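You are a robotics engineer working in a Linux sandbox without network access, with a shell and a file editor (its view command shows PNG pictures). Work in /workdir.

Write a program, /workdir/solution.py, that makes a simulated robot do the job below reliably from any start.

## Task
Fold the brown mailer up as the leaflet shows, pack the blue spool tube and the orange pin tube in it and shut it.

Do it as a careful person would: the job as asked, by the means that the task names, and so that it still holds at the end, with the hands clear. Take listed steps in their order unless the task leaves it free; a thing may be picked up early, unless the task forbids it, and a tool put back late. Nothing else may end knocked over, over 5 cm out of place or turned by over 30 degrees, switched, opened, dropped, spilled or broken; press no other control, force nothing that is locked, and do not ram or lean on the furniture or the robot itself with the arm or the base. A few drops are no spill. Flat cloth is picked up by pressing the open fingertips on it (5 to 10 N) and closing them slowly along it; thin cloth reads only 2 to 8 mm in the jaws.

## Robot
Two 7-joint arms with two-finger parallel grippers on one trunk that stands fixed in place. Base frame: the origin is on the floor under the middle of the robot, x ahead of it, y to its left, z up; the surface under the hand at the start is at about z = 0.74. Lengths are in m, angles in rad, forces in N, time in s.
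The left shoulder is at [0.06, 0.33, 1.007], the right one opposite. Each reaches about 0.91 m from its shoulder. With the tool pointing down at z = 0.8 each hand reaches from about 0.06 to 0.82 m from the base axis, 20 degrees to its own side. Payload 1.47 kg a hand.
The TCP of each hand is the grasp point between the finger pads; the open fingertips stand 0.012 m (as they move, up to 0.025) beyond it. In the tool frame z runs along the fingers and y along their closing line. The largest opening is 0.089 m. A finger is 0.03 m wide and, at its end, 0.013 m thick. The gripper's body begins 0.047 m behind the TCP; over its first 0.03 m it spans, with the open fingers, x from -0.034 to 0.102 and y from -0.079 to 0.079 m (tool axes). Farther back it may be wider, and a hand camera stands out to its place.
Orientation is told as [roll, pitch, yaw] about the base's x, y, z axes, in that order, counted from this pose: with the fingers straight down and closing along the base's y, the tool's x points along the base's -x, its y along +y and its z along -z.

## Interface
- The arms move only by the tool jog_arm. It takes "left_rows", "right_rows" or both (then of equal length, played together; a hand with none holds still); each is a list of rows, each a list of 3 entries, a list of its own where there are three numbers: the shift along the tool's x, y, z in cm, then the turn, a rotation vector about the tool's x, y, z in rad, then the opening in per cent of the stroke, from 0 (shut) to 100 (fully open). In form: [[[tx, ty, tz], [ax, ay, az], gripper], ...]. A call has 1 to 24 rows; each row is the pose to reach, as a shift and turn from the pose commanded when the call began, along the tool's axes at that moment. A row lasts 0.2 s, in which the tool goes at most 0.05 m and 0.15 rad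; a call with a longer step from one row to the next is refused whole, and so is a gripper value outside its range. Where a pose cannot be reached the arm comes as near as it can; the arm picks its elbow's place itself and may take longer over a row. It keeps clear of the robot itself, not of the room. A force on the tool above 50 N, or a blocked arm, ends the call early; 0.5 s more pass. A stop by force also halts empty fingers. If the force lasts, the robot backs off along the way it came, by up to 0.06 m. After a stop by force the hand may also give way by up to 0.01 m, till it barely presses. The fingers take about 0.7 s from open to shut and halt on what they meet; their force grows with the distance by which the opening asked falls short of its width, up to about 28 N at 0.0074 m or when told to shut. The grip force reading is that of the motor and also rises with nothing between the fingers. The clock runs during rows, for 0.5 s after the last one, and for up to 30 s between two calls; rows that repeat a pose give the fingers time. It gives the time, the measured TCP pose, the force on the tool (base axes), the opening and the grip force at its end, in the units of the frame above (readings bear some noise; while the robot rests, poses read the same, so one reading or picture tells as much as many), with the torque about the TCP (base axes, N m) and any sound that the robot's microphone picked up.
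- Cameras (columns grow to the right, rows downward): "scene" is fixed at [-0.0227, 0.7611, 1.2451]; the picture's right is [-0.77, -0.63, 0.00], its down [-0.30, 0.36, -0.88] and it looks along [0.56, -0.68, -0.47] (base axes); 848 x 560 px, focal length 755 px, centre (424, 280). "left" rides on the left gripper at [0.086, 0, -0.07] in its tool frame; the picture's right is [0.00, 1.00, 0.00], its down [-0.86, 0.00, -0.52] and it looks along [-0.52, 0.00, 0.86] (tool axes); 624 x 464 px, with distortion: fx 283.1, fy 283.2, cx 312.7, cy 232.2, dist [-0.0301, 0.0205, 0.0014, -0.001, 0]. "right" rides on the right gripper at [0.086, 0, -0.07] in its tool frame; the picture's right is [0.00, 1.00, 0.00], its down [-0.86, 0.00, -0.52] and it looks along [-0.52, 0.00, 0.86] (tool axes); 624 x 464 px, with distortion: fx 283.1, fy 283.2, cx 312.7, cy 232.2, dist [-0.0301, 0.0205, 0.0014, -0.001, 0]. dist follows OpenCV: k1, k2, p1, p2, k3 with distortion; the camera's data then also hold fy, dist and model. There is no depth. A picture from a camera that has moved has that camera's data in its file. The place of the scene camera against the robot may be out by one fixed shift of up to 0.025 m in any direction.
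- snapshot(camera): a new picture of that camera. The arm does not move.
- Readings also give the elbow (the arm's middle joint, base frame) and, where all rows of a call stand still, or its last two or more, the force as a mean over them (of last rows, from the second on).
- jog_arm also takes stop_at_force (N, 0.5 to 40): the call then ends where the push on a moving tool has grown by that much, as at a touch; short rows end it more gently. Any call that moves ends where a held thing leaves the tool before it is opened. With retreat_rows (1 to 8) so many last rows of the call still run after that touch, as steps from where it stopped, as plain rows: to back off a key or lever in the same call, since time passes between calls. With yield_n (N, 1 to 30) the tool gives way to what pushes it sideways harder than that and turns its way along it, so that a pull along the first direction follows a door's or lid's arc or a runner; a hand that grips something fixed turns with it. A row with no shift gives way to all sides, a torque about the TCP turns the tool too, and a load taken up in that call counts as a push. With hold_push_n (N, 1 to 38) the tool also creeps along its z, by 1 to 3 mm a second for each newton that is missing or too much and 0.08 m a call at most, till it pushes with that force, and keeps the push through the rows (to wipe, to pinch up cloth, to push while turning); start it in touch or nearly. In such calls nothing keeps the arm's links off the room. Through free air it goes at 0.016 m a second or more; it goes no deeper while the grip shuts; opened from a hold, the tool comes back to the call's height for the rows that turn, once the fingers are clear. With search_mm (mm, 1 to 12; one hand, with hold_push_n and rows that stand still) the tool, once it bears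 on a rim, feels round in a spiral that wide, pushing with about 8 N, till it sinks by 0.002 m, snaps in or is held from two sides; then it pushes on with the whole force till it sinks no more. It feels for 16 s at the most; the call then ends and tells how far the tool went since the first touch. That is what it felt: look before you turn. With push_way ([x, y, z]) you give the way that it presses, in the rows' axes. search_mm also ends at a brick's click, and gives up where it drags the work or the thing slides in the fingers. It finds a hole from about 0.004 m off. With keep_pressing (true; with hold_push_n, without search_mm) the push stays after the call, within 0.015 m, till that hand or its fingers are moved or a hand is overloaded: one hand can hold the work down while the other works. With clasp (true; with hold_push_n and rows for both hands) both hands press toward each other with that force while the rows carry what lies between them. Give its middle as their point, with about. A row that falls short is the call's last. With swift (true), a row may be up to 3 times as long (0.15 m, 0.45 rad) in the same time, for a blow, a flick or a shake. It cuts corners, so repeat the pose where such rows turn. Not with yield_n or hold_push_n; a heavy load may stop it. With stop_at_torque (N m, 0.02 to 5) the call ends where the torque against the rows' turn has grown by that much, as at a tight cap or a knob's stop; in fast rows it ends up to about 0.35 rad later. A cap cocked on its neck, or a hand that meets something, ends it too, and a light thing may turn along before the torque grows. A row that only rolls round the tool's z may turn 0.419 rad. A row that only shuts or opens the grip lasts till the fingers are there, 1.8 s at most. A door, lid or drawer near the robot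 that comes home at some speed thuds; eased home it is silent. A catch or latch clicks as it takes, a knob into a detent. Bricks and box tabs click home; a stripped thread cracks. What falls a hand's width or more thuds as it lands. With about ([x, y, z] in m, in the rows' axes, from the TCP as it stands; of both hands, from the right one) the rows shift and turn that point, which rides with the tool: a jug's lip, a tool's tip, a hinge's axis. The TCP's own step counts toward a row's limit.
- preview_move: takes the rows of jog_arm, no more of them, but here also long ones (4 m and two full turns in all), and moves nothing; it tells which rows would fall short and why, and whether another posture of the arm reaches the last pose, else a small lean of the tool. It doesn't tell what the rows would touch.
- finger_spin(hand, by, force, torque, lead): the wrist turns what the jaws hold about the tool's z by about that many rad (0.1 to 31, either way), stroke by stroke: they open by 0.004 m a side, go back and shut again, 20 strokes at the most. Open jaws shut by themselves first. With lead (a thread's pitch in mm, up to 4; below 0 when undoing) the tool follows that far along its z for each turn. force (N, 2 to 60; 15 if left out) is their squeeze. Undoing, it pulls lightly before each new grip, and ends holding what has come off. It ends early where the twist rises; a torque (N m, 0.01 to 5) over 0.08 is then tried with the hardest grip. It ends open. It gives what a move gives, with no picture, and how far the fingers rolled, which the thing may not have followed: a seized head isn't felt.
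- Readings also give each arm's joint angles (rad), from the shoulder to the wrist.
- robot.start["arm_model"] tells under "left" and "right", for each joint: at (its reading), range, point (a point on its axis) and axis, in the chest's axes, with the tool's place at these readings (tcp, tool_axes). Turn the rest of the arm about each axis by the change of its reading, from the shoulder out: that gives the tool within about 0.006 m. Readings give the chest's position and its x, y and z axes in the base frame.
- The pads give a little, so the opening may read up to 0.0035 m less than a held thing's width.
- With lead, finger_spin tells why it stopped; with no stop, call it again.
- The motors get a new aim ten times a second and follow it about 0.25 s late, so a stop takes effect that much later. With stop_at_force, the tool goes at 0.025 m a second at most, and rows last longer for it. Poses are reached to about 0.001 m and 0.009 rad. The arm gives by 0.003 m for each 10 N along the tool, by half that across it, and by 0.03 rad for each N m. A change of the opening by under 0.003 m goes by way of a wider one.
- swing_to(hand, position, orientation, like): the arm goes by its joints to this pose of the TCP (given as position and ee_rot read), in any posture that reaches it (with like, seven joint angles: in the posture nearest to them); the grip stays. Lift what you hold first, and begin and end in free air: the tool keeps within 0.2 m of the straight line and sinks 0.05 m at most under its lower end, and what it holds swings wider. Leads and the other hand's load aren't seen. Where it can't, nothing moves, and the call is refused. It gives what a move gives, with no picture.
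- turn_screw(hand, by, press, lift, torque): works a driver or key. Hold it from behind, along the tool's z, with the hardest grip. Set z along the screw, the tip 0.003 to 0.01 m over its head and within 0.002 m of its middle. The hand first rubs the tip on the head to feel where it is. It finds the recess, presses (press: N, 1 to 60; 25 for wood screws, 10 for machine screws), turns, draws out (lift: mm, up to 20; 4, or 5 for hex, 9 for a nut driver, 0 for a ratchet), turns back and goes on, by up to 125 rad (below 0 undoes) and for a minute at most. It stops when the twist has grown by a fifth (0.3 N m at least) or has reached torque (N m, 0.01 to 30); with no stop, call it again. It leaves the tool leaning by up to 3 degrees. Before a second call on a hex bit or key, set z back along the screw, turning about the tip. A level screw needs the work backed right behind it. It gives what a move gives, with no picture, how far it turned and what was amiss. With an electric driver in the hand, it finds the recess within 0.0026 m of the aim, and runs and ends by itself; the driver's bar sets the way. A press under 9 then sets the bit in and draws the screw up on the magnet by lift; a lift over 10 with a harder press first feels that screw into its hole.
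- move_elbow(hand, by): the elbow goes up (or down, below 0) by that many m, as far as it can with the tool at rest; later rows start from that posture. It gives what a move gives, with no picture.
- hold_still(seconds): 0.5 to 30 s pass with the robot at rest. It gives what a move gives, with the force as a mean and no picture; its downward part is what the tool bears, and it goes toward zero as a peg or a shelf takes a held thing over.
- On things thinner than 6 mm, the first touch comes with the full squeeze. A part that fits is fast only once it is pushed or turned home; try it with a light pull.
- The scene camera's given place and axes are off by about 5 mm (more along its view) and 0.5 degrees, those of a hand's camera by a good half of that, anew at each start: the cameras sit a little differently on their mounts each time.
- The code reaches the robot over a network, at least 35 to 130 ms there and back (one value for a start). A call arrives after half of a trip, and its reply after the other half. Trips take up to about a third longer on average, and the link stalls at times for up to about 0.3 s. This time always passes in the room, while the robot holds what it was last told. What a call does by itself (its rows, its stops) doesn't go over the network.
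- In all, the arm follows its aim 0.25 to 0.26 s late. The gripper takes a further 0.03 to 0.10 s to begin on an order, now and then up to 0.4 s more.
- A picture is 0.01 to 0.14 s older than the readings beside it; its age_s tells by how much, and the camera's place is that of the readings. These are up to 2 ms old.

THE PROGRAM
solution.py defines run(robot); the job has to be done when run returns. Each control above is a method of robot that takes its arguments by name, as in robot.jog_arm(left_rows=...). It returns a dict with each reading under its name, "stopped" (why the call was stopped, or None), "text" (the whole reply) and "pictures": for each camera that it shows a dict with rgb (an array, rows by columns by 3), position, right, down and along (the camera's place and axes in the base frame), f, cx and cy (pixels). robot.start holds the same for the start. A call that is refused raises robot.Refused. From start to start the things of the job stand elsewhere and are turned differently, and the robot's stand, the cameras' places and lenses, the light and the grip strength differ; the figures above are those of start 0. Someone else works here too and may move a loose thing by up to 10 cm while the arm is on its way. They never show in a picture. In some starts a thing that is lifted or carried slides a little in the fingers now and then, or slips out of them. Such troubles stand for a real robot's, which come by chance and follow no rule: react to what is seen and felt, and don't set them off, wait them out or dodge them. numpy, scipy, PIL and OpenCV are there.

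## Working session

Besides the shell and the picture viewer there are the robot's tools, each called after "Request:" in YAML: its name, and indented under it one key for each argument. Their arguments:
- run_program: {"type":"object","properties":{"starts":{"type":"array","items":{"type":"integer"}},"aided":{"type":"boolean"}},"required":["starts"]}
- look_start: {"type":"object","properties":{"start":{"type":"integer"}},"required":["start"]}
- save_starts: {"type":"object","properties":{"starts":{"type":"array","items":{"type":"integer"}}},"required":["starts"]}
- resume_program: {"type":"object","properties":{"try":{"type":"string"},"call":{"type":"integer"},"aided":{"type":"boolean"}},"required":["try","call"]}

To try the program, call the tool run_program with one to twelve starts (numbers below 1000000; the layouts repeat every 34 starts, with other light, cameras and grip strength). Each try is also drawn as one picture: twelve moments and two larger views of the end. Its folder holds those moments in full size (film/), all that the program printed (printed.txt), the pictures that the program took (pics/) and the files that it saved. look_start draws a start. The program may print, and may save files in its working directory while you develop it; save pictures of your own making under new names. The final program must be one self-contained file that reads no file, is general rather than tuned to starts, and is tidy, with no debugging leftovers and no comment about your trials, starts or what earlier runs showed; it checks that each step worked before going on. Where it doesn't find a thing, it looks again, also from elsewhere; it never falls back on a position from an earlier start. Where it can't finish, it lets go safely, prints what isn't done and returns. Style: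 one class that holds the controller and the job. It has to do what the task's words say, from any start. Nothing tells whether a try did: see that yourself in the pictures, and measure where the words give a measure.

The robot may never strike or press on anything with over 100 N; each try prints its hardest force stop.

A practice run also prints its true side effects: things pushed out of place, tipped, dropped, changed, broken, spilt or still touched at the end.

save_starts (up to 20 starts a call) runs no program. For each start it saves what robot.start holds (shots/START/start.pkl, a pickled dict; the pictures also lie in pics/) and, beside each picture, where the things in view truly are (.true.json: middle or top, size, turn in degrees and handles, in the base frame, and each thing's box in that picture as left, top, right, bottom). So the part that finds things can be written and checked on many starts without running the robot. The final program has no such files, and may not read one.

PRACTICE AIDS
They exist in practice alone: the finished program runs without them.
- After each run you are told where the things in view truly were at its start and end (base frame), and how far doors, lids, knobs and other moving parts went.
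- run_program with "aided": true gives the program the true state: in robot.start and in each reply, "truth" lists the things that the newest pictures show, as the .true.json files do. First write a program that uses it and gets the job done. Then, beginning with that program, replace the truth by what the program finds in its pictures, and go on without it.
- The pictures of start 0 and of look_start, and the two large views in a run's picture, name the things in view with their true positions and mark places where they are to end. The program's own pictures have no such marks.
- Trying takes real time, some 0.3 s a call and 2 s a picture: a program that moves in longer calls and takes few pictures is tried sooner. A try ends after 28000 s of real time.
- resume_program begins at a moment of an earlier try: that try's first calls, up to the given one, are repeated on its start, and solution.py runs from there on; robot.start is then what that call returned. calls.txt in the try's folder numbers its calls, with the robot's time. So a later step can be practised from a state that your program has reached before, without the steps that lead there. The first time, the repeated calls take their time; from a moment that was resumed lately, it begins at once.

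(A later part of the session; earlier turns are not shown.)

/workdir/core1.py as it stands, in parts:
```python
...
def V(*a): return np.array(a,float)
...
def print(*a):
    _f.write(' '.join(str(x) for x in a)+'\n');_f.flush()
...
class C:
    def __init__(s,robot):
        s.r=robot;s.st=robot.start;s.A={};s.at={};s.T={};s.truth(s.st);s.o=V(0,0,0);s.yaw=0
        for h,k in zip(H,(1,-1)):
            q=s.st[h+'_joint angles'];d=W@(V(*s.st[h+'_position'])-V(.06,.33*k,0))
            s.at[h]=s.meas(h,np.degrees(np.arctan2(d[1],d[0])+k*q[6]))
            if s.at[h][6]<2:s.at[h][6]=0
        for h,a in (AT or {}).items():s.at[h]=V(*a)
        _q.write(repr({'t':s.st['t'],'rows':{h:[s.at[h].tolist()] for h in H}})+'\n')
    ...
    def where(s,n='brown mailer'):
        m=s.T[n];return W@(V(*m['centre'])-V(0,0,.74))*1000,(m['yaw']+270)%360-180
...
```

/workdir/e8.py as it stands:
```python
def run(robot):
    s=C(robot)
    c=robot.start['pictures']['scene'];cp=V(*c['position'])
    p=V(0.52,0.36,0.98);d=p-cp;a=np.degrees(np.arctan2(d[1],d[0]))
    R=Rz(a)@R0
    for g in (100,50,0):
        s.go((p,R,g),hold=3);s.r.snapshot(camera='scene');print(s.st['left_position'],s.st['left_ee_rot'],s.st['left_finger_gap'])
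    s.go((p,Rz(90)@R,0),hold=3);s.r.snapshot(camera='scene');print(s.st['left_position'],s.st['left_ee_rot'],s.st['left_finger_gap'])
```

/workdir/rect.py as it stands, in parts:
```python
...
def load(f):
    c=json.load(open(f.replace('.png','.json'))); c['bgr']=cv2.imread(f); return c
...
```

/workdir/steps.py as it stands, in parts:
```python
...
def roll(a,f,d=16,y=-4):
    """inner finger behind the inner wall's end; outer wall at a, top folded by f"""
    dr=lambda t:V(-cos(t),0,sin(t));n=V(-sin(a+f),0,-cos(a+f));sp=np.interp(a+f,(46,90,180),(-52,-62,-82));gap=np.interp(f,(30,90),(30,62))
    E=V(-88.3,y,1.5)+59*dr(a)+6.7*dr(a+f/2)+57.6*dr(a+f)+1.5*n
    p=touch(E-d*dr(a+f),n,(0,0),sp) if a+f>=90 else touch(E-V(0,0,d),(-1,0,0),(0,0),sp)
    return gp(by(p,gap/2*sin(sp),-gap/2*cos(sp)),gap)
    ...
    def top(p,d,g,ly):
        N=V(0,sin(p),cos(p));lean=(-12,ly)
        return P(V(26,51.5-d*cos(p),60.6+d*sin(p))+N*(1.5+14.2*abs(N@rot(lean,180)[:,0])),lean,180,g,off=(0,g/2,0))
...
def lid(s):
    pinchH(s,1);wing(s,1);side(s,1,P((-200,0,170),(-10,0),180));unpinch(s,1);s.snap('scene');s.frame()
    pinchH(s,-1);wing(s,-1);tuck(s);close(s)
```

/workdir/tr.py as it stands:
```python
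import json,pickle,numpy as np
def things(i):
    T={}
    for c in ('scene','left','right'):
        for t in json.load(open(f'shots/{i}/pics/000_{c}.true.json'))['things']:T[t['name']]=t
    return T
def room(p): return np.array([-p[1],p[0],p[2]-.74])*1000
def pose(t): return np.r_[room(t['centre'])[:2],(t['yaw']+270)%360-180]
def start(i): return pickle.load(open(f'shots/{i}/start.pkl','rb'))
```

```bash
cd /workdir && mkdir -p src && cat > src/a_head.py <<'E'
"""Fold a roll-end mailer from its flat blank, pack two tubes in it and shut it.

Lengths are in mm and angles in degrees. The room frame has X to the robot's right, Y ahead
and Z up from the table top. The mailer frame lies in the middle of the mailer's floor, with
y toward the lid. A hand pose is the vector (tip x, y, z, lean x, lean y, spin, gap): the place
of the finger tips, how the hand leans from upright, the bearing of its camera and its opening.
"""
from types import SimpleNamespace

import cv2
import numpy as np
from scipy.spatial.transform import Rotation

HANDS = ("left", "right")
CAMERAS = HANDS + ("scene",)
TO_ROOM = np.array([[0.0, -1, 0], [1, 0, 0], [0, 0, 1]])
TOOL_DOWN = np.diag([-1.0, 1, -1])
TABLE = np.array([0, 0, 0.74])
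UP = np.array([0.0, 0, 1])
OPEN = 88.8
FINGER = 14.2
HALF = 1.5

SHOULDERS = {"left": np.array([0.06, 0.33, 1.007]), "right": np.array([0.06, -0.33, 1.007])}
LINKS = np.array([[0, 0, 0], [0, 0, 0], [0, 0, 0.293], [0.0525, 0, 0], [-0.0775, 0, 0.3425],
                  [0, 0, 0], [-0.076, 0, 0.097]])
FLANGE = 0.1498
JOINT_LOW = np.array([-3.054, -2.024, -3.054, -0.052, -3.054, -1.658, -3.054])
JOINT_HIGH = np.array([3.054, 2.059, 3.054, 3.159, 3.054, 3.106, 3.054])


def vec(*values):
    return np.array(values, float)


def sin(angle):
    return np.sin(np.radians(angle))


def cos(angle):
    return np.cos(np.radians(angle))


def bearing(v):
    return np.degrees(np.arctan2(v[1], v[0]))


def wrap(angle, period=360):
    return (angle + period / 2) % period - period / 2


def turn_x(angle):
    c, s = cos(angle), sin(angle)
    return np.array([[1, 0, 0], [0, c, -s], [0, s, c]])


def turn_y(angle):
    c, s = cos(angle), sin(angle)
    return np.array([[c, 0, s], [0, 1, 0], [-s, 0, c]])


def turn_z(angle):
    c, s = cos(angle), sin(angle)
    return np.array([[c, -s, 0], [s, c, 0], [0, 0, 1]])


def turn(rotation_vector):
    return Rotation.from_rotvec(rotation_vector, degrees=True).as_matrix()


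def to_room(point):
    return TO_ROOM @ (np.asarray(point) - TABLE) * 1000


def corners(xs, ys, zs):
    return np.array([(x, y, z) for x in xs for y in ys for z in zs], float)


# Hand poses

def tip_length(gap):
    """How far the finger tips stand beyond the TCP at this opening."""
    return 55 * np.sqrt(1 - ((gap / 2 - 8.94) / 55) ** 2) - 30.04


def tool_axes(lean, spin):
    return turn((-lean[1], lean[0], 0)) @ turn_z(spin - 180) @ TOOL_DOWN


def pose(point, lean=(0, 0), spin=0, gap=0, contact=(0, 0, 0)):
    """The pose that brings contact (in tool axes, from between the finger tips) to point."""
    return np.r_[vec(*point) - tool_axes(lean, spin) @ vec(*contact), lean, spin, gap]


def pose_from_axes(tip, axes, gap, near_spin):
    back = -axes[:, 2]
    off = max(np.hypot(back[0], back[1]), 1e-9)
    lean = back[:2] / off * bearing((back[2], off))
    spin = bearing(turn((lean[1], -lean[0], 0)) @ axes[:, 0])
    return np.r_[tip, lean, near_spin + wrap(spin - near_spin), gap]


def touching(point, normal, lean, spin):
    """The pose with the shut finger tips against the plane through point."""
    x, y, z = tool_axes(lean, spin).T @ normal
    depth = FINGER * abs(x) + max(7 * abs(y), 12.7 * abs(y) + 5 * z)
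    return pose(vec(*point) + depth * normal, lean, spin)


def tcp(p):
    axes = tool_axes(p[3:5], p[5])
    return p[:3] - axes[:, 2] * tip_length(p[6]), axes


def moved(p, x=0, y=0, z=0):
    return p + vec(x, y, z, 0, 0, 0, 0)


def raised(p, z):
    return moved(p, z=z)


def opened(p, gap):
    return np.r_[p[:6], gap]


def carried(p, origin, yaw):
    """The pose p of a frame that lies at origin and is turned by yaw."""
    axes = turn_z(yaw)
    return np.r_[np.r_[origin, 0] + axes @ p[:3], axes[:2, :2] @ p[3:5], p[5] + yaw, p[6]]


def hand_shapes(p):
    """Convex hulls that cover a hand at pose p, as arrays of corners."""
    place, axes = tcp(p)
    half, tip = p[6] / 2, tip_length(p[6])
    shapes = [corners((-36, 36), (-54, 54), (-47, -150)), corners((-60, -30), (-24, 24), (-78, -127)),
              corners((36, 106), (-16, 16), (-72, -128))]
    for side in (vec(1, 1, 1), vec(1, -1, 1)):
        shapes.append(corners((-15, 15), (half, half + 13), (tip, tip - 38)) * side)
        shapes.append(np.r_[corners((-15, 15), (half + 2, half + 13), (tip - 14,)),
                            corners((-15, 15), (half + 2, half + 36), (tip - 62,)),
                            corners((-15, 15), (14, 50), (-60,))] * side)
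        shapes.append(corners((-8, 8), (50, 88), (-47, -95)) * side)
    return [shape @ axes.T + place for shape in shapes]


# Arm kinematics, in the robot's own base frame (m, rad)

def forward(hand, joints):
    """The TCP, the tool's axes, and a point on and the direction of each joint's axis."""
    sign = -1 if hand == "left" else 1
    place, axes, points, hinges = SHOULDERS[hand], np.eye(3), [], []
    for index, (link, angle) in enumerate(zip(LINKS, np.degrees(joints))):
        place = place + axes @ link
        points.append(place)
        hinges.append(axes[:, 1] if index % 2 else axes[:, 2] * sign)
        axes = axes @ (turn_y(angle) if index % 2 else turn_z(sign * angle))
    return place + axes[:, 2] * FLANGE, axes * vec(-1, -1, 1), np.array(points), np.array(hinges)


def posture(hand, p):
    """Joint angles with the elbow upright for a room pose, and by how many mm they miss it."""
    place, axes = tcp(p)
    place, axes = TO_ROOM.T @ place / 1000 + TABLE, TO_ROOM.T @ axes
    sign = 1 if hand == "left" else -1
    way = bearing(TO_ROOM @ (place - SHOULDERS[hand]))
    joints = vec(sign * np.radians(way - 90), 0, 0, 2, 0, 1, sign * np.radians(p[5] - way))
    for _ in range(60):
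        tip, tool, points, hinges = forward(hand, joints)
        error = np.r_[place - tip, 0.3 * Rotation.from_matrix(axes @ tool.T).as_rotvec()]
        jacobian = np.r_[np.cross(hinges, tip - points).T, 0.3 * hinges.T]
        inverse = jacobian.T @ np.linalg.inv(jacobian @ jacobian.T + 1e-5 * np.eye(6))
        step = inverse @ error - 0.3 * joints[2] * (np.eye(7) - inverse @ jacobian)[:, 2]
        joints = np.clip(joints + step / max(1, abs(step).max() / 0.3), JOINT_LOW, JOINT_HIGH)
        if abs(step).max() < 2e-4:
            break
    return joints, 1000 * np.linalg.norm(error)

E
cat > src/b_model.py <<'E'

# The mailer: panels of card, each hinged to its parent along its own x axis

def both_halves(*half):
    return list(half) + [(-x, y) for x, y in half[::-1]]


def mailer_panels():
    """name: (parent, middle of the hinge on the parent, bearing of the hinge, outline)."""
    ear = [(3, 0), (3, 45), (6.5, 49), (39.5, 49), (57, 19), (58.4, 0)]
    wing = [(1.5, 0), (4.5, 14), (13, 29), (27, 43), (44, 52), (75, 52), (93, 0)]
    panels = {
        "floor": (None, (0, 0), 0, both_halves((88.3, -51.5), (88.3, 51.5))),
        "front": ("floor", (0, -51.5), 180, both_halves((85, 0), (85, 58.4), (10, 58.4), (7, 51), (0.1, 48))),
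        "back": ("floor", (0, 51.5), 0, both_halves((85, 0), (85, 59.1))),
        "lid": ("back", (0, 59.1), 0, both_halves((77, 0), (77, 99.4))),
        "flap": ("lid", (0, 99.4), 0, both_halves((73.5, 0), (73.5, 30), (66, 46), (52, 52))),
    }
    for side, k in (("left", -1), ("right", 1)):
        for name, parent, x, outline in (("front ear", "front", -85 * k, ear),
                                         ("back ear", "back", 85 * k, ear), ("wing", "lid", 77 * k, wing)):
            sign = -np.sign(x)
            panels[f"{side} {name}"] = (parent, (x, 0), 90 * sign, [(a * sign, b) for a, b in outline])
        panels[f"{side} outer"] = ("floor", (88.3 * k, 0), -90 * k, both_halves((52, 0), (52, 59)))
        panels[f"{side} top"] = (f"{side} outer", (0, 59), 0, both_halves((50, 0), (50, 6.7)))
        panels[f"{side} inner"] = (f"{side} top", (0, 6.7), 0, both_halves((48, 0), (48, 57.6)))
    return panels


def mailer_model():
    """The panels as masks, with points along their edges and over their faces."""
    panels = mailer_panels()
    names = list(panels)
    masks = np.zeros((len(names), 400, 400), np.uint8)
    carries = np.eye(len(names), dtype=bool)
    edges, faces = [], []
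    for index, (parent, _, _, outline) in enumerate(panels.values()):
        outline = np.array(outline, np.float32)
        if cv2.contourArea(outline, True) < 0:
            outline = outline[::-1]
        cv2.fillPoly(masks[index], [np.round((outline + (100, 80)) * 32).astype(np.int32)], 1, shift=4)
        if parent:
            carries[index] |= carries[names.index(parent)]
        for a, b in zip(outline, np.roll(outline, -1, 0)):
            length = np.linalg.norm(b - a)
            count = round(length / 6)
            edges += [(index, *(a + (b - a) * (i + 0.5) / count), *((b - a) / length)) for i in range(count)]
        faces += [(index, x, y) for x in range(-77, 78, 22) for y in range(-35, 100, 22)
                  if cv2.pointPolygonTest(outline, (x, y), True) > 4]
    edges, faces = np.array(edges), np.array(faces)
    return SimpleNamespace(panels=panels, names=names, masks=masks, carries=carries,
                           edge_panel=edges[:, 0].astype(int), edge=edges[:, 1:3], edge_way=edges[:, 3:],
                           face_panel=faces[:, 0].astype(int), face=faces[:, 1:])


MODEL = mailer_model()


def panel_frames(state):
    """Origins and axes of all panels. A state is X, Y, yaw and the fold of each further panel."""
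    origins, axes = [vec(state[0], state[1], HALF)], [turn_z(state[2])]
    for (parent, hinge, way, _), fold in zip(list(MODEL.panels.values())[1:], state[3:]):
        index = MODEL.names.index(parent)
        origins.append(origins[index] + axes[index][:, :2] @ hinge)
        axes.append(axes[index] @ turn_z(way) @ turn_x(fold))
    return np.array(origins), np.array(axes)


def on_panels(frames, panel, points):
    return frames[0][panel] + np.einsum("nij,nj->ni", frames[1][panel][:, :, :2], points)


def first_card(frames, eye, points):
    """Where the rays from eye to points first meet card, as a share of their length."""
    origins, axes = frames
    start = np.einsum("pji,pj->pi", axes, eye - origins)[:, None]
    way = (points - eye) @ axes
    first = np.full(len(points), np.inf)
    for face in (-HALF, HALF):
        share = (face - start[..., 2]) / (way[..., 2] + 1e-9)
        cell = np.clip((start[..., :2] + share[..., None] * way[..., :2] + (100, 80)) * 2 + 0.5, 0, 399).astype(int)
        met = MODEL.masks[np.arange(len(axes))[:, None], cell[..., 1], cell[..., 0]] & (share > 0)
        first = np.minimum(first, np.where(met, share, np.inf).min(0))
    return first

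E
cat > src/c_pics.py <<'E'

# Pictures

def project(view, points):
    """Pixels and depths of room points."""
    local = (points - view.eye) @ view.axes
    depth = np.maximum(local[..., 2], 5)
    return local[..., :2] / depth[..., None] * view.focal + view.centre, depth


def sample(image, pixels):
    """Values of an image at pixels; zero outside it."""
    flat = pixels.reshape(-1, 2).astype(np.float32)
    rows = np.resize(flat, (len(flat) // 1000 + 1, 1000, 2))
    return cv2.remap(image, rows, None, cv2.INTER_LINEAR).ravel()[:len(flat)].reshape(pixels.shape[:-1])


def ramp(values, low, high):
    return np.clip((values - low) / (high - low), 0, 1)


def tints(rgb):
    """Log ratios of red to green and green to blue, which shade does not change, and brightness."""
    light = np.log(cv2.GaussianBlur(rgb.astype(np.float32), (0, 0), 0.6) + 1)
    return light[..., 0] - light[..., 1], light[..., 1] - light[..., 2], light.mean(2)


def card_tint(rgb):
    """The card's tints in a picture, from the pair of peaks that card and table make."""
    red, yellow, _ = tints(rgb)
    counts = np.histogram2d(red.ravel(), yellow.ravel(), 100, ((-0.4, 0.6), (-0.2, 0.8)))[0]
    counts = cv2.GaussianBlur(counts, (0, 0), 1.2)
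    pairs = counts[42:72, 34:70] * counts[13:43, 14:50]
    i, j = np.unravel_index(pairs.argmax(), pairs.shape)
    return 0.025 + i / 100, 0.145 + j / 100


def match_edges(view, frames, reach, chosen):
    """Look for the model's edges in a view, within reach of where the frames put them.

    An edge with nothing of the mailer behind it shows as the end of the card's colour; a cut
    edge in front of other card shows as a dark line. Gives the edges that can be seen, the
    picture's normal to each, how far along it the match lies and how good that is.
    """
    panel = MODEL.edge_panel[chosen]
    points = on_panels(frames, panel, MODEL.edge[chosen])
    axes = frames[1][panel]
    way = np.einsum("nij,nj->ni", axes[:, :, :2], MODEL.edge_way[chosen])
    outward = np.cross(way, axes[:, :, 2])
    pixels, depth = project(view, points)
    ray = (points - view.eye) / np.linalg.norm(points - view.eye, axis=1)[:, None]
    across = np.cross(way, ray)
    sideways = np.linalg.norm(across, axis=1)
    across *= (np.sign((across * outward).sum(1) + 1e-9) / (sideways + 1e-9))[:, None]
    rim = points + across * HALF * abs((across * axes[:, :, 2]).sum(1))[:, None]
    grain = depth / view.focal[0]
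    outline = np.ones(len(points), bool)
    for beyond in (0.8, 1.5 + 2.5 * grain[:, None]):
        outline &= np.isinf(first_card(frames, view.eye, rim + across * beyond))
    facing = -(outward * ray).sum(1) > 0.35
    clear = first_card(frames, view.eye, points + 0.6 * outward) > 1
    behind = first_card(frames, view.eye, rim + across * 2) < np.inf
    cut = ~outline & facing & clear & behind & (MODEL.edge[chosen, 1] > 1) & (grain < 0.9)
    points = np.where(outline[:, None], rim, points)
    pixels = project(view, points)[0]
    tangent = project(view, points + way)[0] - pixels
    normal = tangent[:, ::-1] * (1, -1) / (np.linalg.norm(tangent, axis=1)[:, None] + 1e-9)
    normal *= np.sign(((project(view, points + across)[0] - pixels) * normal).sum(1))[:, None]
    keep = (outline | cut) & (sideways > 0.25) & (depth > 40) & (sample(view.free, pixels) > 0.99)
    points, pixels, normal, tangent, grain, outline, panel = (
        a[keep] for a in (points, pixels, normal, tangent, grain, outline, panel))

    pitch = np.maximum(reach / grain / 10, 0.5)
    steps = np.arange(-16, 17)
    line = pixels[:, None] + normal[:, None] * (pitch[:, None] * steps)[..., None]
    band = line + tangent[:, None] * vec(-2, -1, 0, 1, 2)[:, None, None, None]
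    card, dark = (sample(image, band).mean(0) for image in (view.card, view.dark))
    free = sample(view.free, line) > 0.99
    step = sum(w * (np.roll(card, i, 1) - np.roll(card, -i, 1)) for i, w in enumerate((0.3, 0.3, 0.25, 0.15), 1))
    ridge = (np.roll(dark, 1, 1) + 2 * dark + np.roll(dark, -1, 1)) / 4
    response = np.where(outline[:, None], step, ridge) * (np.roll(free, 4, 1) & np.roll(free, -4, 1))
    best = (response * (1 - (steps / 20) ** 2))[:, 6:27].argmax(1) + 6
    around = np.take_along_axis(response, best[:, None] + np.arange(-2, 3), 1)
    quality = around[:, 2]
    peak = np.maximum(around - 0.5 * quality[:, None], 0) + 1e-6
    offset = (steps[best] + peak @ np.arange(-2, 3) / peak.sum(1)) * pitch
    return SimpleNamespace(points=points, panel=panel, normal=normal, offset=offset, quality=quality,
                           grain=grain, outline=outline, pixels=pixels)

E
cat > src/d_vis.py <<'E'

    # Seeing

    def view(self, camera, picture=None):
        """A picture as maps of colours, with the pixels that the robot leaves free."""
        picture = picture or self.robot.snapshot(camera=camera)["pictures"][camera]
        focal, centre = vec(picture["f"], picture.get("fy", picture["f"])), vec(picture["cx"], picture["cy"])
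        lens = np.array([[focal[0], 0, centre[0]], [0, focal[1], centre[1]], [0, 0, 1]])
        rgb = cv2.undistort(np.ascontiguousarray(picture["rgb"]), lens, vec(*picture.get("dist", [0] * 5)))
        tint = self.tint.setdefault(camera, card_tint(rgb))
        red, yellow, light = tints(rgb)
        red, yellow = red - tint[0], yellow - tint[1]
        axes = TO_ROOM @ np.array([picture[key] for key in ("right", "down", "along")]).T
        view = SimpleNamespace(camera=camera, focal=focal, centre=centre, red=red, yellow=yellow, light=light,
                               mount=(to_room(picture["position"]), Rotation.from_matrix(axes).as_matrix()))
        self.aim(view)
        view.card = ramp(red, -0.24, -0.04) * ramp(red, 0.3, 0.18)
        view.dark = ramp(cv2.morphologyEx(light, cv2.MORPH_BLACKHAT, np.ones((11, 11))), 0.05, 0.5)
        hidden = np.ones(red.shape, np.uint8)
        hidden[3:-3, 3:-3] = 0
        for shape in self.robot_shapes():
            pixels, depth = project(view, shape)
            if depth.max() > 25:
                cv2.fillConvexPoly(hidden, cv2.convexHull(np.clip(pixels, -8000, 8000).astype(np.int32)), 1)
        view.free = 1 - cv2.dilate(hidden, np.ones((7, 7), np.uint8)).astype(np.float32)
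        return view

    def aim(self, view):
        """Place a view's camera where it was found to sit on its mount."""
        eye, axes = view.mount
        error = self.mounts[CAMERAS.index(view.camera)]
        view.eye, view.axes = eye + axes @ error[:3], axes @ turn(error[3:])

    def robot_shapes(self):
        ball = np.array([p / np.linalg.norm(p) for p in corners(*[(-1, 0, 1)] * 3) if p.any()])
        shapes = []
        for hand in HANDS:
            shapes += hand_shapes(self.measured(hand))
            tip, tool, joints, _ = forward(hand, self.reading[hand + "_joint angles"])
            chain = [to_room(p) for p in (SHOULDERS[hand] - 0.3 * UP, *joints[1:5], joints[6], tip - 0.15 * tool[:, 2])]
            for a, b, radius in zip(chain, chain[1:], (85, 85, 80, 75, 70, 52)):
                shapes.append(np.r_[a + radius * ball, b + radius * ball])
        return shapes

    def fit(self, views, state, slack, reaches=(16, 12, 8, 5, 3, 2, 2), calibrate=False):
        """Fit the mailer's state to the views; slack tells how far each part of it may be off.

        Gives the state and the share of the visible outline that was found where it should be.
        """
        start, state, size = state, state.copy(), len(state)
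        spread = np.r_[slack, (MOUNT_SLACK if calibrate else 0 * MOUNT_SLACK).ravel()] + 1e-4
        for reach in reaches:
            frames = panel_frames(state)
            rows, offsets, weights, grains, found = [], [], [], [], []
            for view in views:
                m = match_edges(view, frames, reach, slice(None))
                local = (m.points - view.eye) @ view.axes
                pull = m.normal * view.focal / local[:, 2:]
                pull = np.c_[pull, -(pull * local[:, :2]).sum(1) / local[:, 2]]
                force = pull @ view.axes.T
                hinges = np.r_[[UP], frames[1][1:, :, 0]]
                torque = (np.cross(m.points[:, None] - frames[0], force[:, None]) * hinges).sum(2)
                mounts = np.zeros((len(pull), len(CAMERAS), 6))
                mounts[:, CAMERAS.index(view.camera)] = np.c_[-pull, np.radians(np.cross(pull, local))]
                rows.append(np.c_[force[:, :2], np.radians(torque) * MODEL.carries[m.panel],
                                  mounts.reshape(len(pull), MOUNT_SLACK.size)])
                offsets.append(m.offset)
                weights.append(ramp(m.quality, 0.15, 0.5) / (0.5 + (0.6 / m.grain) ** 2))
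                grains.append(m.grain)
                found.append(((m.quality > 0.25) & (abs(m.offset) < 1.2 + 1.2 / m.grain))[m.outline])
            rows, offsets, weights, grains, found = map(np.concatenate, (rows, offsets, weights, grains, found))
            away = np.r_[state - start, self.mounts.ravel() * calibrate]
            step = np.zeros(len(spread))
            for _ in range(5):
                misfit = (offsets - rows @ step) / (0.4 + 0.25 * reach / grains)
                weighted = rows.T * (0.2 * weights / (1 + misfit ** 2) ** 2)
                step = np.linalg.solve(weighted @ rows + np.diag(spread ** -2), weighted @ offsets - away / spread ** 2)
            state += step[:size]
            self.mounts += step[size:].reshape(self.mounts.shape)
            for view in views:
                self.aim(view)
        return state, found.sum() / (len(found) + 5)

    def search(self, views, state, spans, steps):
        """The state, shifted and turned within spans, whose panels best cover card in the views."""
        points = on_panels(panel_frames(np.r_[0, 0, 0, state[3:]]), MODEL.face_panel, MODEL.face)
        maps = [cv2.GaussianBlur((view.card - 0.6) * view.free, (0, 0), 2) for view in views]
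        best = state[:3]
        for _ in range(2):
            xs, ys, yaws = (b + np.arange(-(a // s), a // s + 1) * s for b, a, s in zip(best, spans, steps))
            places = corners(xs, ys, (0,))
            scores = np.array([sum(sample(image, project(view, places[:, None] + points @ turn_z(yaw).T)[0]).sum(1)
                                   for view, image in zip(views, maps)) for yaw in yaws])
            i, j = np.unravel_index(scores.argmax(), scores.shape)
            best = np.r_[places[j, :2], yaws[i]]
            spans, steps = vec(*steps) * 1.4, vec(*steps) / 3
        return np.r_[best[:2], wrap(best[2]), state[3:]]
E
cat > vt.py <<'E'
"""offline vision harness"""
import time,sys
src=''.join(open(f'src/{n}.py').read() for n in('a_head','b_model','c_pics'))+'''
MOUNT_SLACK=np.array([[3,3,3,.3,.3,.3]]*2+[[12,12,12,.5,.5,.5]])
class Vis:
    def __init__(s,reading):s.reading=reading;s.tint={};s.mounts=np.zeros((3,6))
    def measured(s,hand):
        axes=TO_ROOM@Rotation.from_euler('xyz',s.reading[hand+'_ee_rot']).as_matrix()@TOOL_DOWN;gap=min(OPEN,1000*s.reading[hand+'_finger_gap'])
        return pose_from_axes(to_room(s.reading[hand+'_position'])+axes[:,2]*tip_length(gap),axes,gap,0)
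'''+open('src/d_vis.py').read()
exec(src)
import tr
np.set_printoptions(precision=2,suppress=True,linewidth=200)
def overlay(v,state,rgb=None,sc=1,reach=3):
    im=np.exp(v.light)[...,None]*np.exp(np.stack([-(v.yellow+.3),0*v.red,v.red+.17],-1))
    im=(255*np.clip(im/190,0,1)**.8*(.6+.4*v.free[...,None])).astype('u1');im=cv2.resize(im,None,fx=sc,fy=sc,interpolation=cv2.INTER_CUBIC)
    m=match_edges(v,panel_frames(state),reach,slice(None))
    for p,n,o,q,ol,g in zip(m.pixels,m.normal,m.offset,m.quality,m.outline,m.grain):
        good=q>.25 and abs(o)<1.2+1.2/g
        cv2.circle(im,tuple(((p+.5)*sc*16-8).astype(int).tolist()),20,((0,255,0) if ol else (255,255,0)) if good else ((0,0,255) if ol else (255,0,255)),-1,cv2.LINE_AA,4)
    return im
def sheet(ims,cols,f='view/m.png'):
    h=max(a.shape[0] for a in ims);w=max(a.shape[1] for a in ims);out=np.zeros((h*((len(ims)+cols-1)//cols),w*cols,3),'u1')
    for i,a in enumerate(ims): out[i//cols*h:i//cols*h+a.shape[0],i%cols*w:i%cols*w+a.shape[1]]=a
    cv2.imwrite(f,out)
E
cat > t4.py <<'E'
from vt import *
import pickle
res={}
for i in range(34):
    s=tr.start(i);V=Vis(s);t=time.time()
    vs=[V.view(c,s['pictures'][c]) for c in CAMERAS];t1=time.time()
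    st=V.search(vs,np.r_[0,560,0,np.zeros(16)],(400,200,180),(30,30,15));t2=time.time()
    T=tr.pose(tr.things(i)['brown mailer'])
    s2,q=V.fit(vs,st,np.r_[30,30,15,np.zeros(16)],calibrate=True)
    print(i,st[:3]-T,s2[:3]-T,round(q,2),V.mounts[2],'%.1f %.1f %.1f'%(t1-t,t2-t1,time.time()-t2))
    res[i]=(s2,V.mounts)
    if i==25:sheet([overlay(v,s2) for v in vs],2)
pickle.dump(res,open('flatfit.pkl','wb'))
E
python t4.py
```

```text
0 [  6. -10.   2.] [ 0.01 -1.78  0.41] 0.81 [-10.27  -0.76   5.16   0.13  -0.24  -0.07] 0.6 1.5 0.6
1 [-2.  2.  0.] [-1.26 -2.27  0.04] 0.9 [-0.8  -0.79  9.73  0.15  0.21 -0.08] 0.6 1.4 0.8
2 [-9.  2.  0.] [-1.31  1.15  0.08] 0.95 [10.54  4.85  4.8   0.15  0.13  0.08] 0.3 1.3 1.1
3 [1. 6. 2.] [0.76 2.24 0.1 ] 0.96 [  5.48   2.19 -15.41   0.2    0.48   0.05] 0.5 1.3 0.5
4 [-8. -4. -1.] [ 1.   -2.11 -0.16] 0.94 [-0.36 -5.59  4.61  0.34  0.26  0.14] 0.6 1.0 0.6
5 [ 2.  7. -1.] [ 3.73 -0.73  0.34] 0.96 [ 4.28  9.8  -4.98  0.04  0.19 -0.32] 0.3 1.2 0.5
6 [-7.  2. -1.] [-1.9   1.35  0.1 ] 0.93 [12.66  3.03 -5.78  0.19  0.53 -0.18] 0.3 1.4 0.8
7 [-6.  8.  0.] [ 1.31  4.57 -0.03] 0.95 [  0.29 -10.99   8.42  -0.08   0.26  -0.04] 0.5 1.6 0.5
8 [ -5. -11.   0.] [ 0.22  0.34 -0.21] 0.92 [-1.29 -8.6   1.93 -0.2  -0.15 -0.08] 0.3 1.0 0.6
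9 [-14.  -2.  -2.] [1.58 0.72 0.1 ] 0.97 [11.49 -3.92  8.28  0.27  0.51  0.04] 0.3 1.4 0.6
10 [ 1. -6. -2.] [ 2.58 -0.96  0.13] 0.98 [ 3.83 -6.82 -1.7   0.51  0.2   0.21] 0.5 1.2 0.7
11 [-3.  0. -3.] [ 1.36 -3.02  0.  ] 0.97 [-7.46 -0.64  4.52  0.19 -0.04 -0.21] 0.4 1.0 0.5
12 [5. 5. 0.] [ 1.    1.43 -0.43] 0.95 [  1.1    3.96 -11.03  -0.36  -0.04   0.12] 0.4 1.2 0.7
13 [11.  1. -1.] [ 2.73 -3.85 -0.05] 0.93 [ -1.17   4.49 -13.99  -0.03   0.02  -0.27] 0.3 1.4 0.6
14 [ 3. -2. -2.] [ 1.56 -2.42  0.51] 0.87 [ -5.93   4.55 -11.81  -0.2   -0.32   0.22] 0.3 1.1 0.5
15 [3. 2. 0.] [-0.21  5.1   0.14] 0.93 [ 3.74 -2.33 -6.36  0.28  0.21 -0.47] 0.4 1.2 0.5
16 [-9.  3.  0.] [0.34 1.24 0.27] 0.98 [16.95  1.93 11.74  0.2   0.33  0.4 ] 0.3 1.3 0.5
17 [ 2.  1. -1.] [ 1.55 -0.67 -0.39] 0.93 [ 5.85 -6.4   4.95  0.06  0.22 -0.12] 0.3 1.6 0.7
18 [-6. -4.  1.] [-1.69 -2.18  0.16] 0.91 [ 3.23 -5.92  2.64  0.05 -0.18 -0.26] 0.4 1.5 0.9
19 [ 2. -3.  1.] [ 1.53 -1.89  0.49] 0.95 [-7.23 -4.22 -8.84  0.5  -0.07 -0.17] 0.4 1.1 0.5
20 [-5. -2. -1.] [ 3.27  2.27 -0.2 ] 0.98 [10.49  1.82 -1.38  0.61 -0.11  0.4 ] 0.4 1.2 0.5
21 [ 8. -3.  1.] [ 1.66  1.48 -0.21] 0.97 [  1.5    5.22 -14.96  -0.14   0.09   0.38] 0.7 1.3 0.5
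22 [-7.  6. -1.] [-2.16  0.47 -0.11] 0.86 [ 5.83 -2.6  -4.31  0.46  0.07  0.13] 0.4 1.3 0.7
23 [ 0. -7. -2.] [-1.95 -5.83 -0.18] 0.91 [-5.48  6.05 -1.05  0.17 -0.25  0.26] 0.3 1.0 0.5
24 [11.  6.  2.] [ 1.46 -1.74 -0.15] 0.95 [-1.56  7.3  -6.73  0.03  0.04  0.07] 0.3 1.1 0.4
25 [-4.  6.  1.] [-0.88  1.07  0.53] 0.94 [10.3   2.78  0.84  0.43  0.05 -0.2 ] 0.4 1.3 0.5
26 [ 4. -6.  0.] [3.4  0.53 0.36] 0.94 [ -7.74   7.98 -10.42   0.28  -0.24  -0.42] 0.3 1.3 0.4
27 [ 1. -3. -1.] [-2.81 -2.55  0.29] 0.95 [-3.81 -5.38 10.9  -0.13 -0.11 -0.27] 0.3 1.0 0.7
28 [-9.  2.  2.] [-1.84  0.12  0.43] 0.95 [ 4.47 -0.21  4.01  0.52  0.03  0.03] 0.3 1.0 0.6
29 [-4. -6.  2.] [-2.71 -0.31  0.44] 0.94 [-6.8  -6.03 -2.94  0.39 -0.14 -0.06] 0.4 1.1 0.4
30 [ 6. -2.  0.] [ 3.45 -0.86  0.01] 0.94 [-10.71  -1.1   -4.38   0.01  -0.35   0.08] 0.6 1.3 0.5
31 [-3. 11. -1.] [-1.62 -0.22  0.06] 0.96 [ 8.12  8.22 -7.23 -0.36  0.55 -0.1 ] 0.3 1.0 0.3
32 [ 7. -5.  0.] [ 4.71  6.22 -0.  ] 0.95 [-8.61  0.2  -5.47 -0.09 -0.2  -0.02] 0.3 1.1 0.5
33 [-6. -5.  1.] [ 0.09 -0.47  0.44] 0.97 [-4.69 -1.86 -1.42  0.47  0.03  0.68] 0.3 1.0 0.6
```

View /workdir/view/m.png

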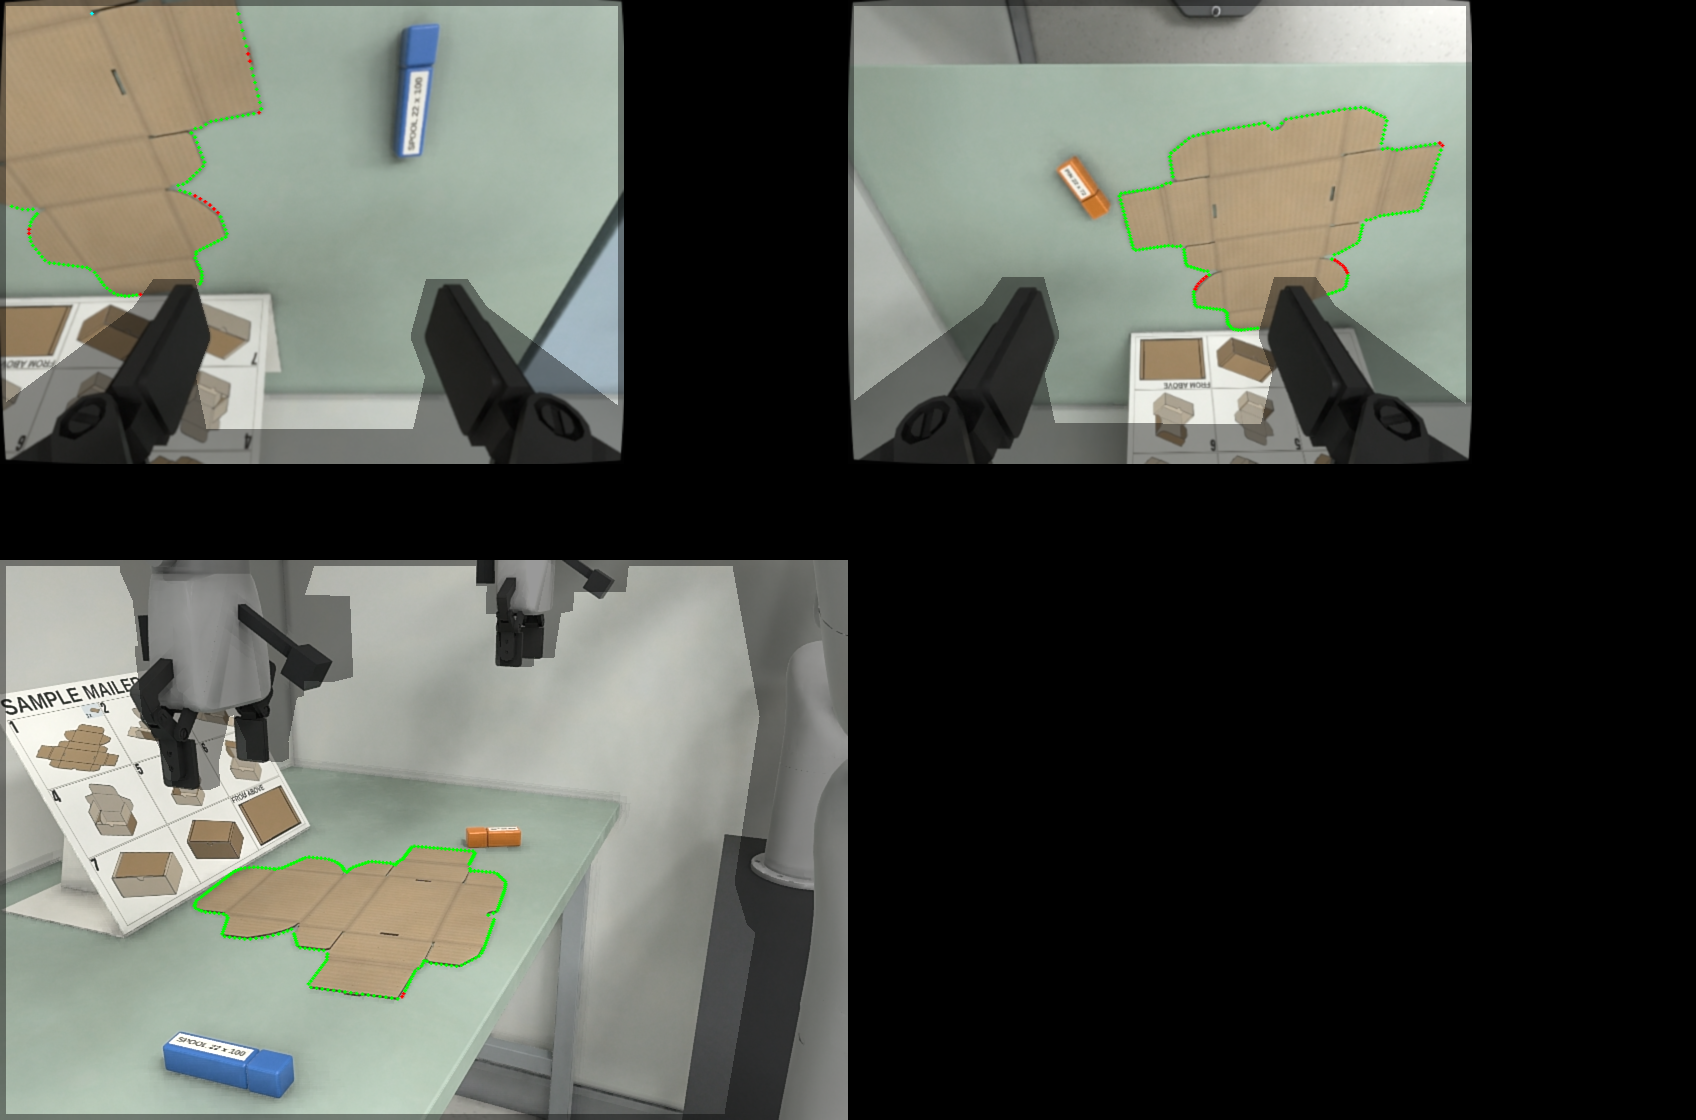

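```bash
cd /workdir && cat > t5.py <<'E'
from vt import *
import pickle
res=pickle.load(open('flatfit.pkl','rb'))
sc=4;xs=np.arange(-10,225,1/sc);ys=np.arange(270,-120,-1/sc);X,Y=np.meshgrid(xs,ys)
acc=np.zeros(X.shape+(2,));wt=np.zeros(X.shape)
R={}
for i in range(34):
    s=tr.start(i);V=Vis(s);st,V.mounts=res[i]
    vs=[V.view(c,s['pictures'][c]) for c in HANDS]
    st,q=V.fit(vs,st,np.r_[30,30,15,np.zeros(16)],(3,2,2),calibrate=True)
    for v in vs:
        for k in (1,-1):
            P=np.stack([X*k,Y,0*X+2],-1)@turn_z(st[2]).T+np.r_[st[:2],0]
            uv,d=project(v,P);ray=P-v.eye;c=-ray[...,2]/np.linalg.norm(ray,axis=-1)
            w=sample(v.free,uv)*(300/d)**4*c**6
            acc+=np.stack([sample(v.card,uv),sample(v.light-np.median(v.light[v.card>.9]),uv)],-1)*w[...,None];wt+=w
a=acc/wt[...,None];np.save('avg.npy',a)
im=np.clip(np.stack([np.exp(a[...,1])*150*(1-.4*a[...,0]),np.exp(a[...,1])*170,np.exp(a[...,1])*150*(1+.4*a[...,0])],-1),0,255).astype('u1')
fr=panel_frames(np.zeros(19))
for j,(n,p) in enumerate(MODEL.panels.items()):
    P=on_panels(fr,np.full(len(p[3]),j),np.array(p[3],float));cv2.polylines(im,[np.c_[(P[:,0]+10)*sc,(270-P[:,1])*sc].round().astype('i4')],True,(255,0,0),1)
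cv2.imwrite('view/m.png',im)
c=max(cv2.findContours((a[...,0]>.5).astype('u1'),cv2.RETR_LIST,cv2.CHAIN_APPROX_NONE)[0],key=len)
print(' '.join('(%.1f,%.1f)'%(xs[x],ys[y]) for x,y in cv2.approxPolyDP(c,2,True)[:,0]))
E
python t5.py
```

```text
(-10.0,263.2) (-10.0,-107.8) (-6.5,-102.2) (-1.0,-100.0) (2.5,-100.2) (5.5,-101.5) (8.0,-103.8) (11.5,-109.5) (15.2,-110.5) (81.8,-110.5) (90.8,-108.0) (108.0,-106.5) (130.0,-94.2) (132.8,-91.2) (133.2,-61.2) (131.2,-55.2) (132.5,-53.5) (145.8,-52.8) (148.2,-51.8) (151.0,-49.0) (153.2,-48.5) (207.2,-46.0) (209.8,-45.5) (211.2,-44.2) (212.0,-36.2) (211.8,-12.2) (214.2,-6.2) (214.2,5.8) (211.8,12.8) (211.5,43.8) (210.0,45.8) (206.8,46.5) (151.8,49.0) (146.2,53.0) (134.2,53.5) (132.0,54.2) (131.5,56.5) (133.0,63.2) (133.0,85.5) (132.5,90.8) (131.2,93.2) (108.5,106.5) (90.2,108.5) (87.0,109.8) (85.2,111.8) (85.5,113.2) (95.2,118.8) (102.2,123.8) (110.5,131.8) (119.0,142.5) (126.0,153.5) (127.2,158.2) (127.0,181.5) (125.8,185.8) (124.5,187.0) (84.0,201.5) (80.5,203.2) (78.5,205.2) (76.8,209.8) (72.5,214.2) (72.0,239.5) (70.0,249.0) (66.0,255.5) (58.8,261.0) (50.0,263.2)
```

View /workdir/view/m.png

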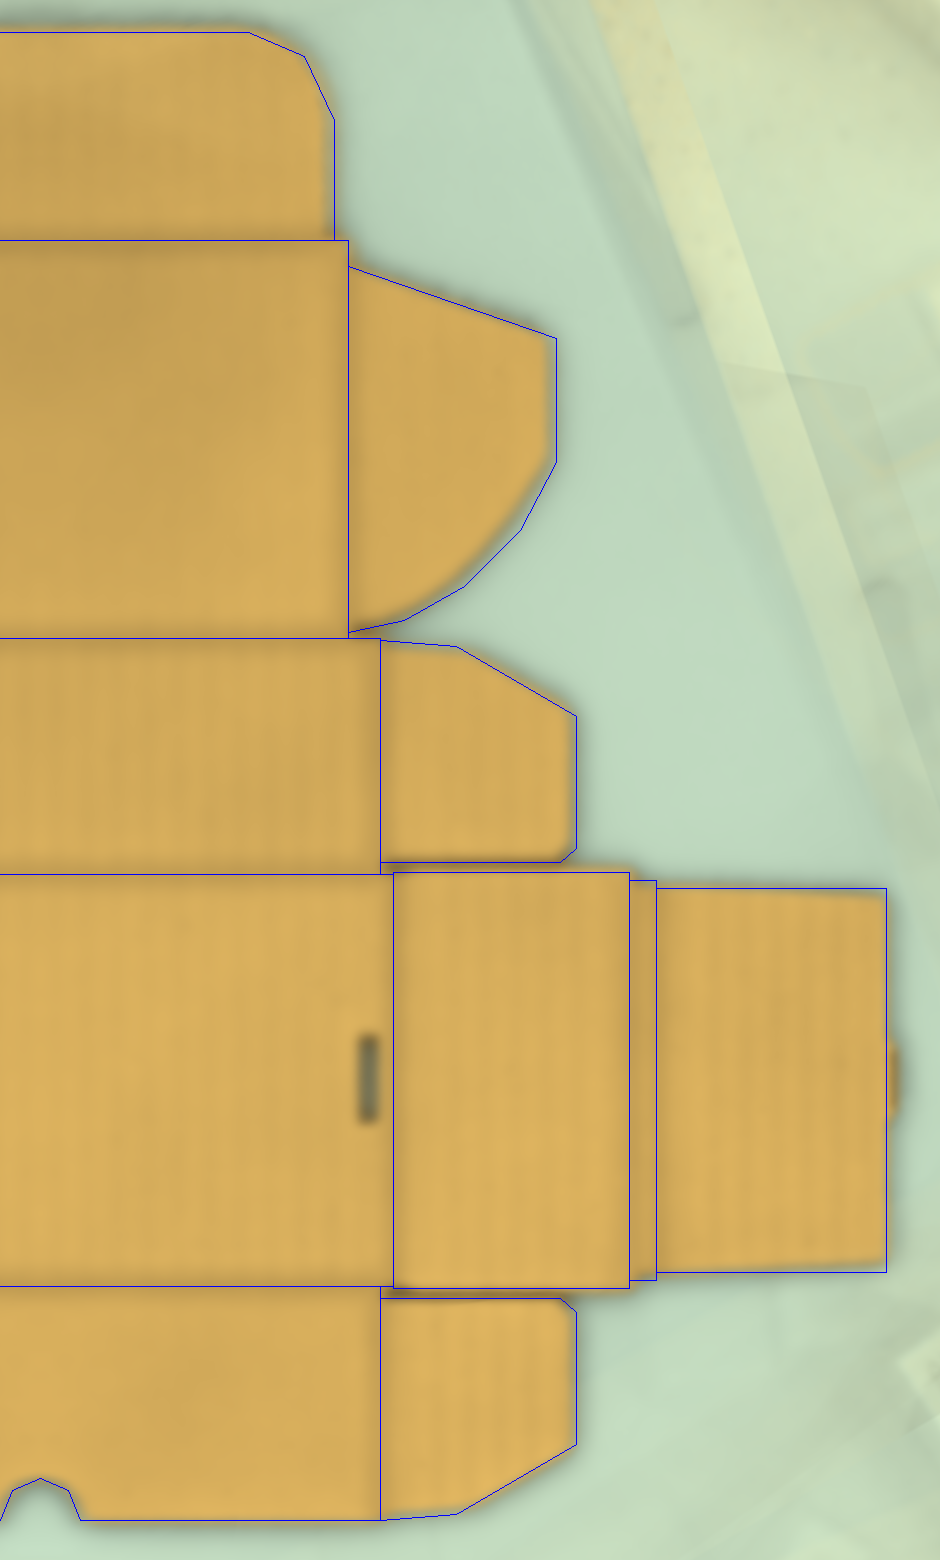

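```bash
cd /workdir && python - <<'E'
s=open('src/b_model.py').read()
s=s.replace("[(3, 0), (3, 45), (6.5, 49), (39.5, 49), (57, 19), (58.4, 0)]","[(3.3, 0), (3.3, 46), (6, 47.9), (40.5, 47.9), (54.6, 23), (56.4, 0)]")
s=s.replace("[(1.5, 0), (4.5, 14), (13, 29), (27, 43), (44, 52), (75, 52), (93, 0)]","[(1.5, 0), (3, 8.5), (13.5, 25), (32, 41.7), (45, 49.8), (75.5, 49.8), (93, 0)]")
s=s.replace("(10, 58.4), (7, 51), (0.1, 48)","(11, 58.4), (8, 52), (3, 48.4)")
s=s.replace("(73.5, 0), (73.5, 30), (66, 46), (52, 52)","(71.8, 0), (71.6, 33), (66, 45.3), (55, 52.6)")
s=s.replace("both_halves((52, 0), (52, 59))","both_halves((52.8, 0), (52.8, 59))").replace("both_halves((50, 0), (50, 6.7))","both_halves((48.6, 0), (48.6, 6.7))")
s=s.replace("both_halves((48, 0), (48, 57.6))","both_halves((48.4, 0), (45.6, 57.6), (10, 57.6), (7, 60.2))")
open('src/b_model.py','w').write(s)
E
cat > t6.py <<'E'
from vt import *
import pickle
res=pickle.load(open('flatfit.pkl','rb'));ims=[];lay={}
for i in range(34):
    s=tr.start(i);V=Vis(s);st,V.mounts=res[i];T=tr.things(i)
    vs=[V.view(c,s['pictures'][c]) for c in CAMERAS]
    X,Y=np.meshgrid(np.arange(-800,800,5.),np.arange(1000,280,-5.));P=np.stack([X,Y,0*X],-1)
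    tab=[];fr=[]
    for v in vs:
        uv=project(v,P)[0];f=sample(v.free,uv)>.99;r,y=sample(v.red,uv),sample(v.yellow,uv)
        tab.append(f&(abs(r+.29)<.07)&(abs(y+.2)<.08));fr.append(f)
    t=np.any(tab,0);f=np.any(fr,0)
    im=np.where(t[...,None],[150,200,150],np.where(f[...,None],[60,60,60],[130,110,110])).astype('u1')
    row=t[(Y[:,0]>470)&(Y[:,0]<600)].mean(0)>.3;xs=X[0][row]
    w=np.any(tab[:2],0);col=w[:,(X[0]>-350)&(X[0]<400)].mean(1)>.2
    L=T.get('leaflet');lp=tr.pose(L) if L else None
    print(i,'X',xs.min(),xs.max(),'edge',Y[col,0].min(),'leaf',lp,L and (L['size'],L['tilt']),'mailer',tr.pose(T['brown mailer']))
    cv2.putText(im,str(i),(5,15),0,.5,(255,255,255));ims.append(im)
sheet(ims,5)
E
python t6.py
```

```text
0 X -715.0 480.0 edge 570.0 leaf None None mailer [-126.  440.  -12.]
1 X -570.0 635.0 edge 345.0 leaf None None mailer [-58. 478. -30.]
2 X -315.0 645.0 edge 390.0 leaf None None mailer [-21. 578.  40.]
3 X -590.0 645.0 edge 450.0 leaf None None mailer [ 39. 614. -32.]
4 X -715.0 485.0 edge 345.0 leaf None None mailer [-262.  564. -109.]
5 X -715.0 490.0 edge 340.0 leaf None None mailer [-72. 593.  41.]
6 X -425.0 545.0 edge 450.0 leaf None None mailer [-113.  608.   16.]Traceback (most recent call last):
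  File "/workdir/t6.py", line 17, in <module>
    print(i,'X',xs.min(),xs.max(),'edge',Y[col,0].min(),'leaf',lp,L and (L['size'],L['tilt']),'mailer',tr.pose(T['brown mailer']))
                                         ~~~~~~~~~~~~^^
    return umr_minimum(a, axis, None, out, keepdims, initial, where)
ValueError: zero-size array to reduction operation minimum which has no identity
```

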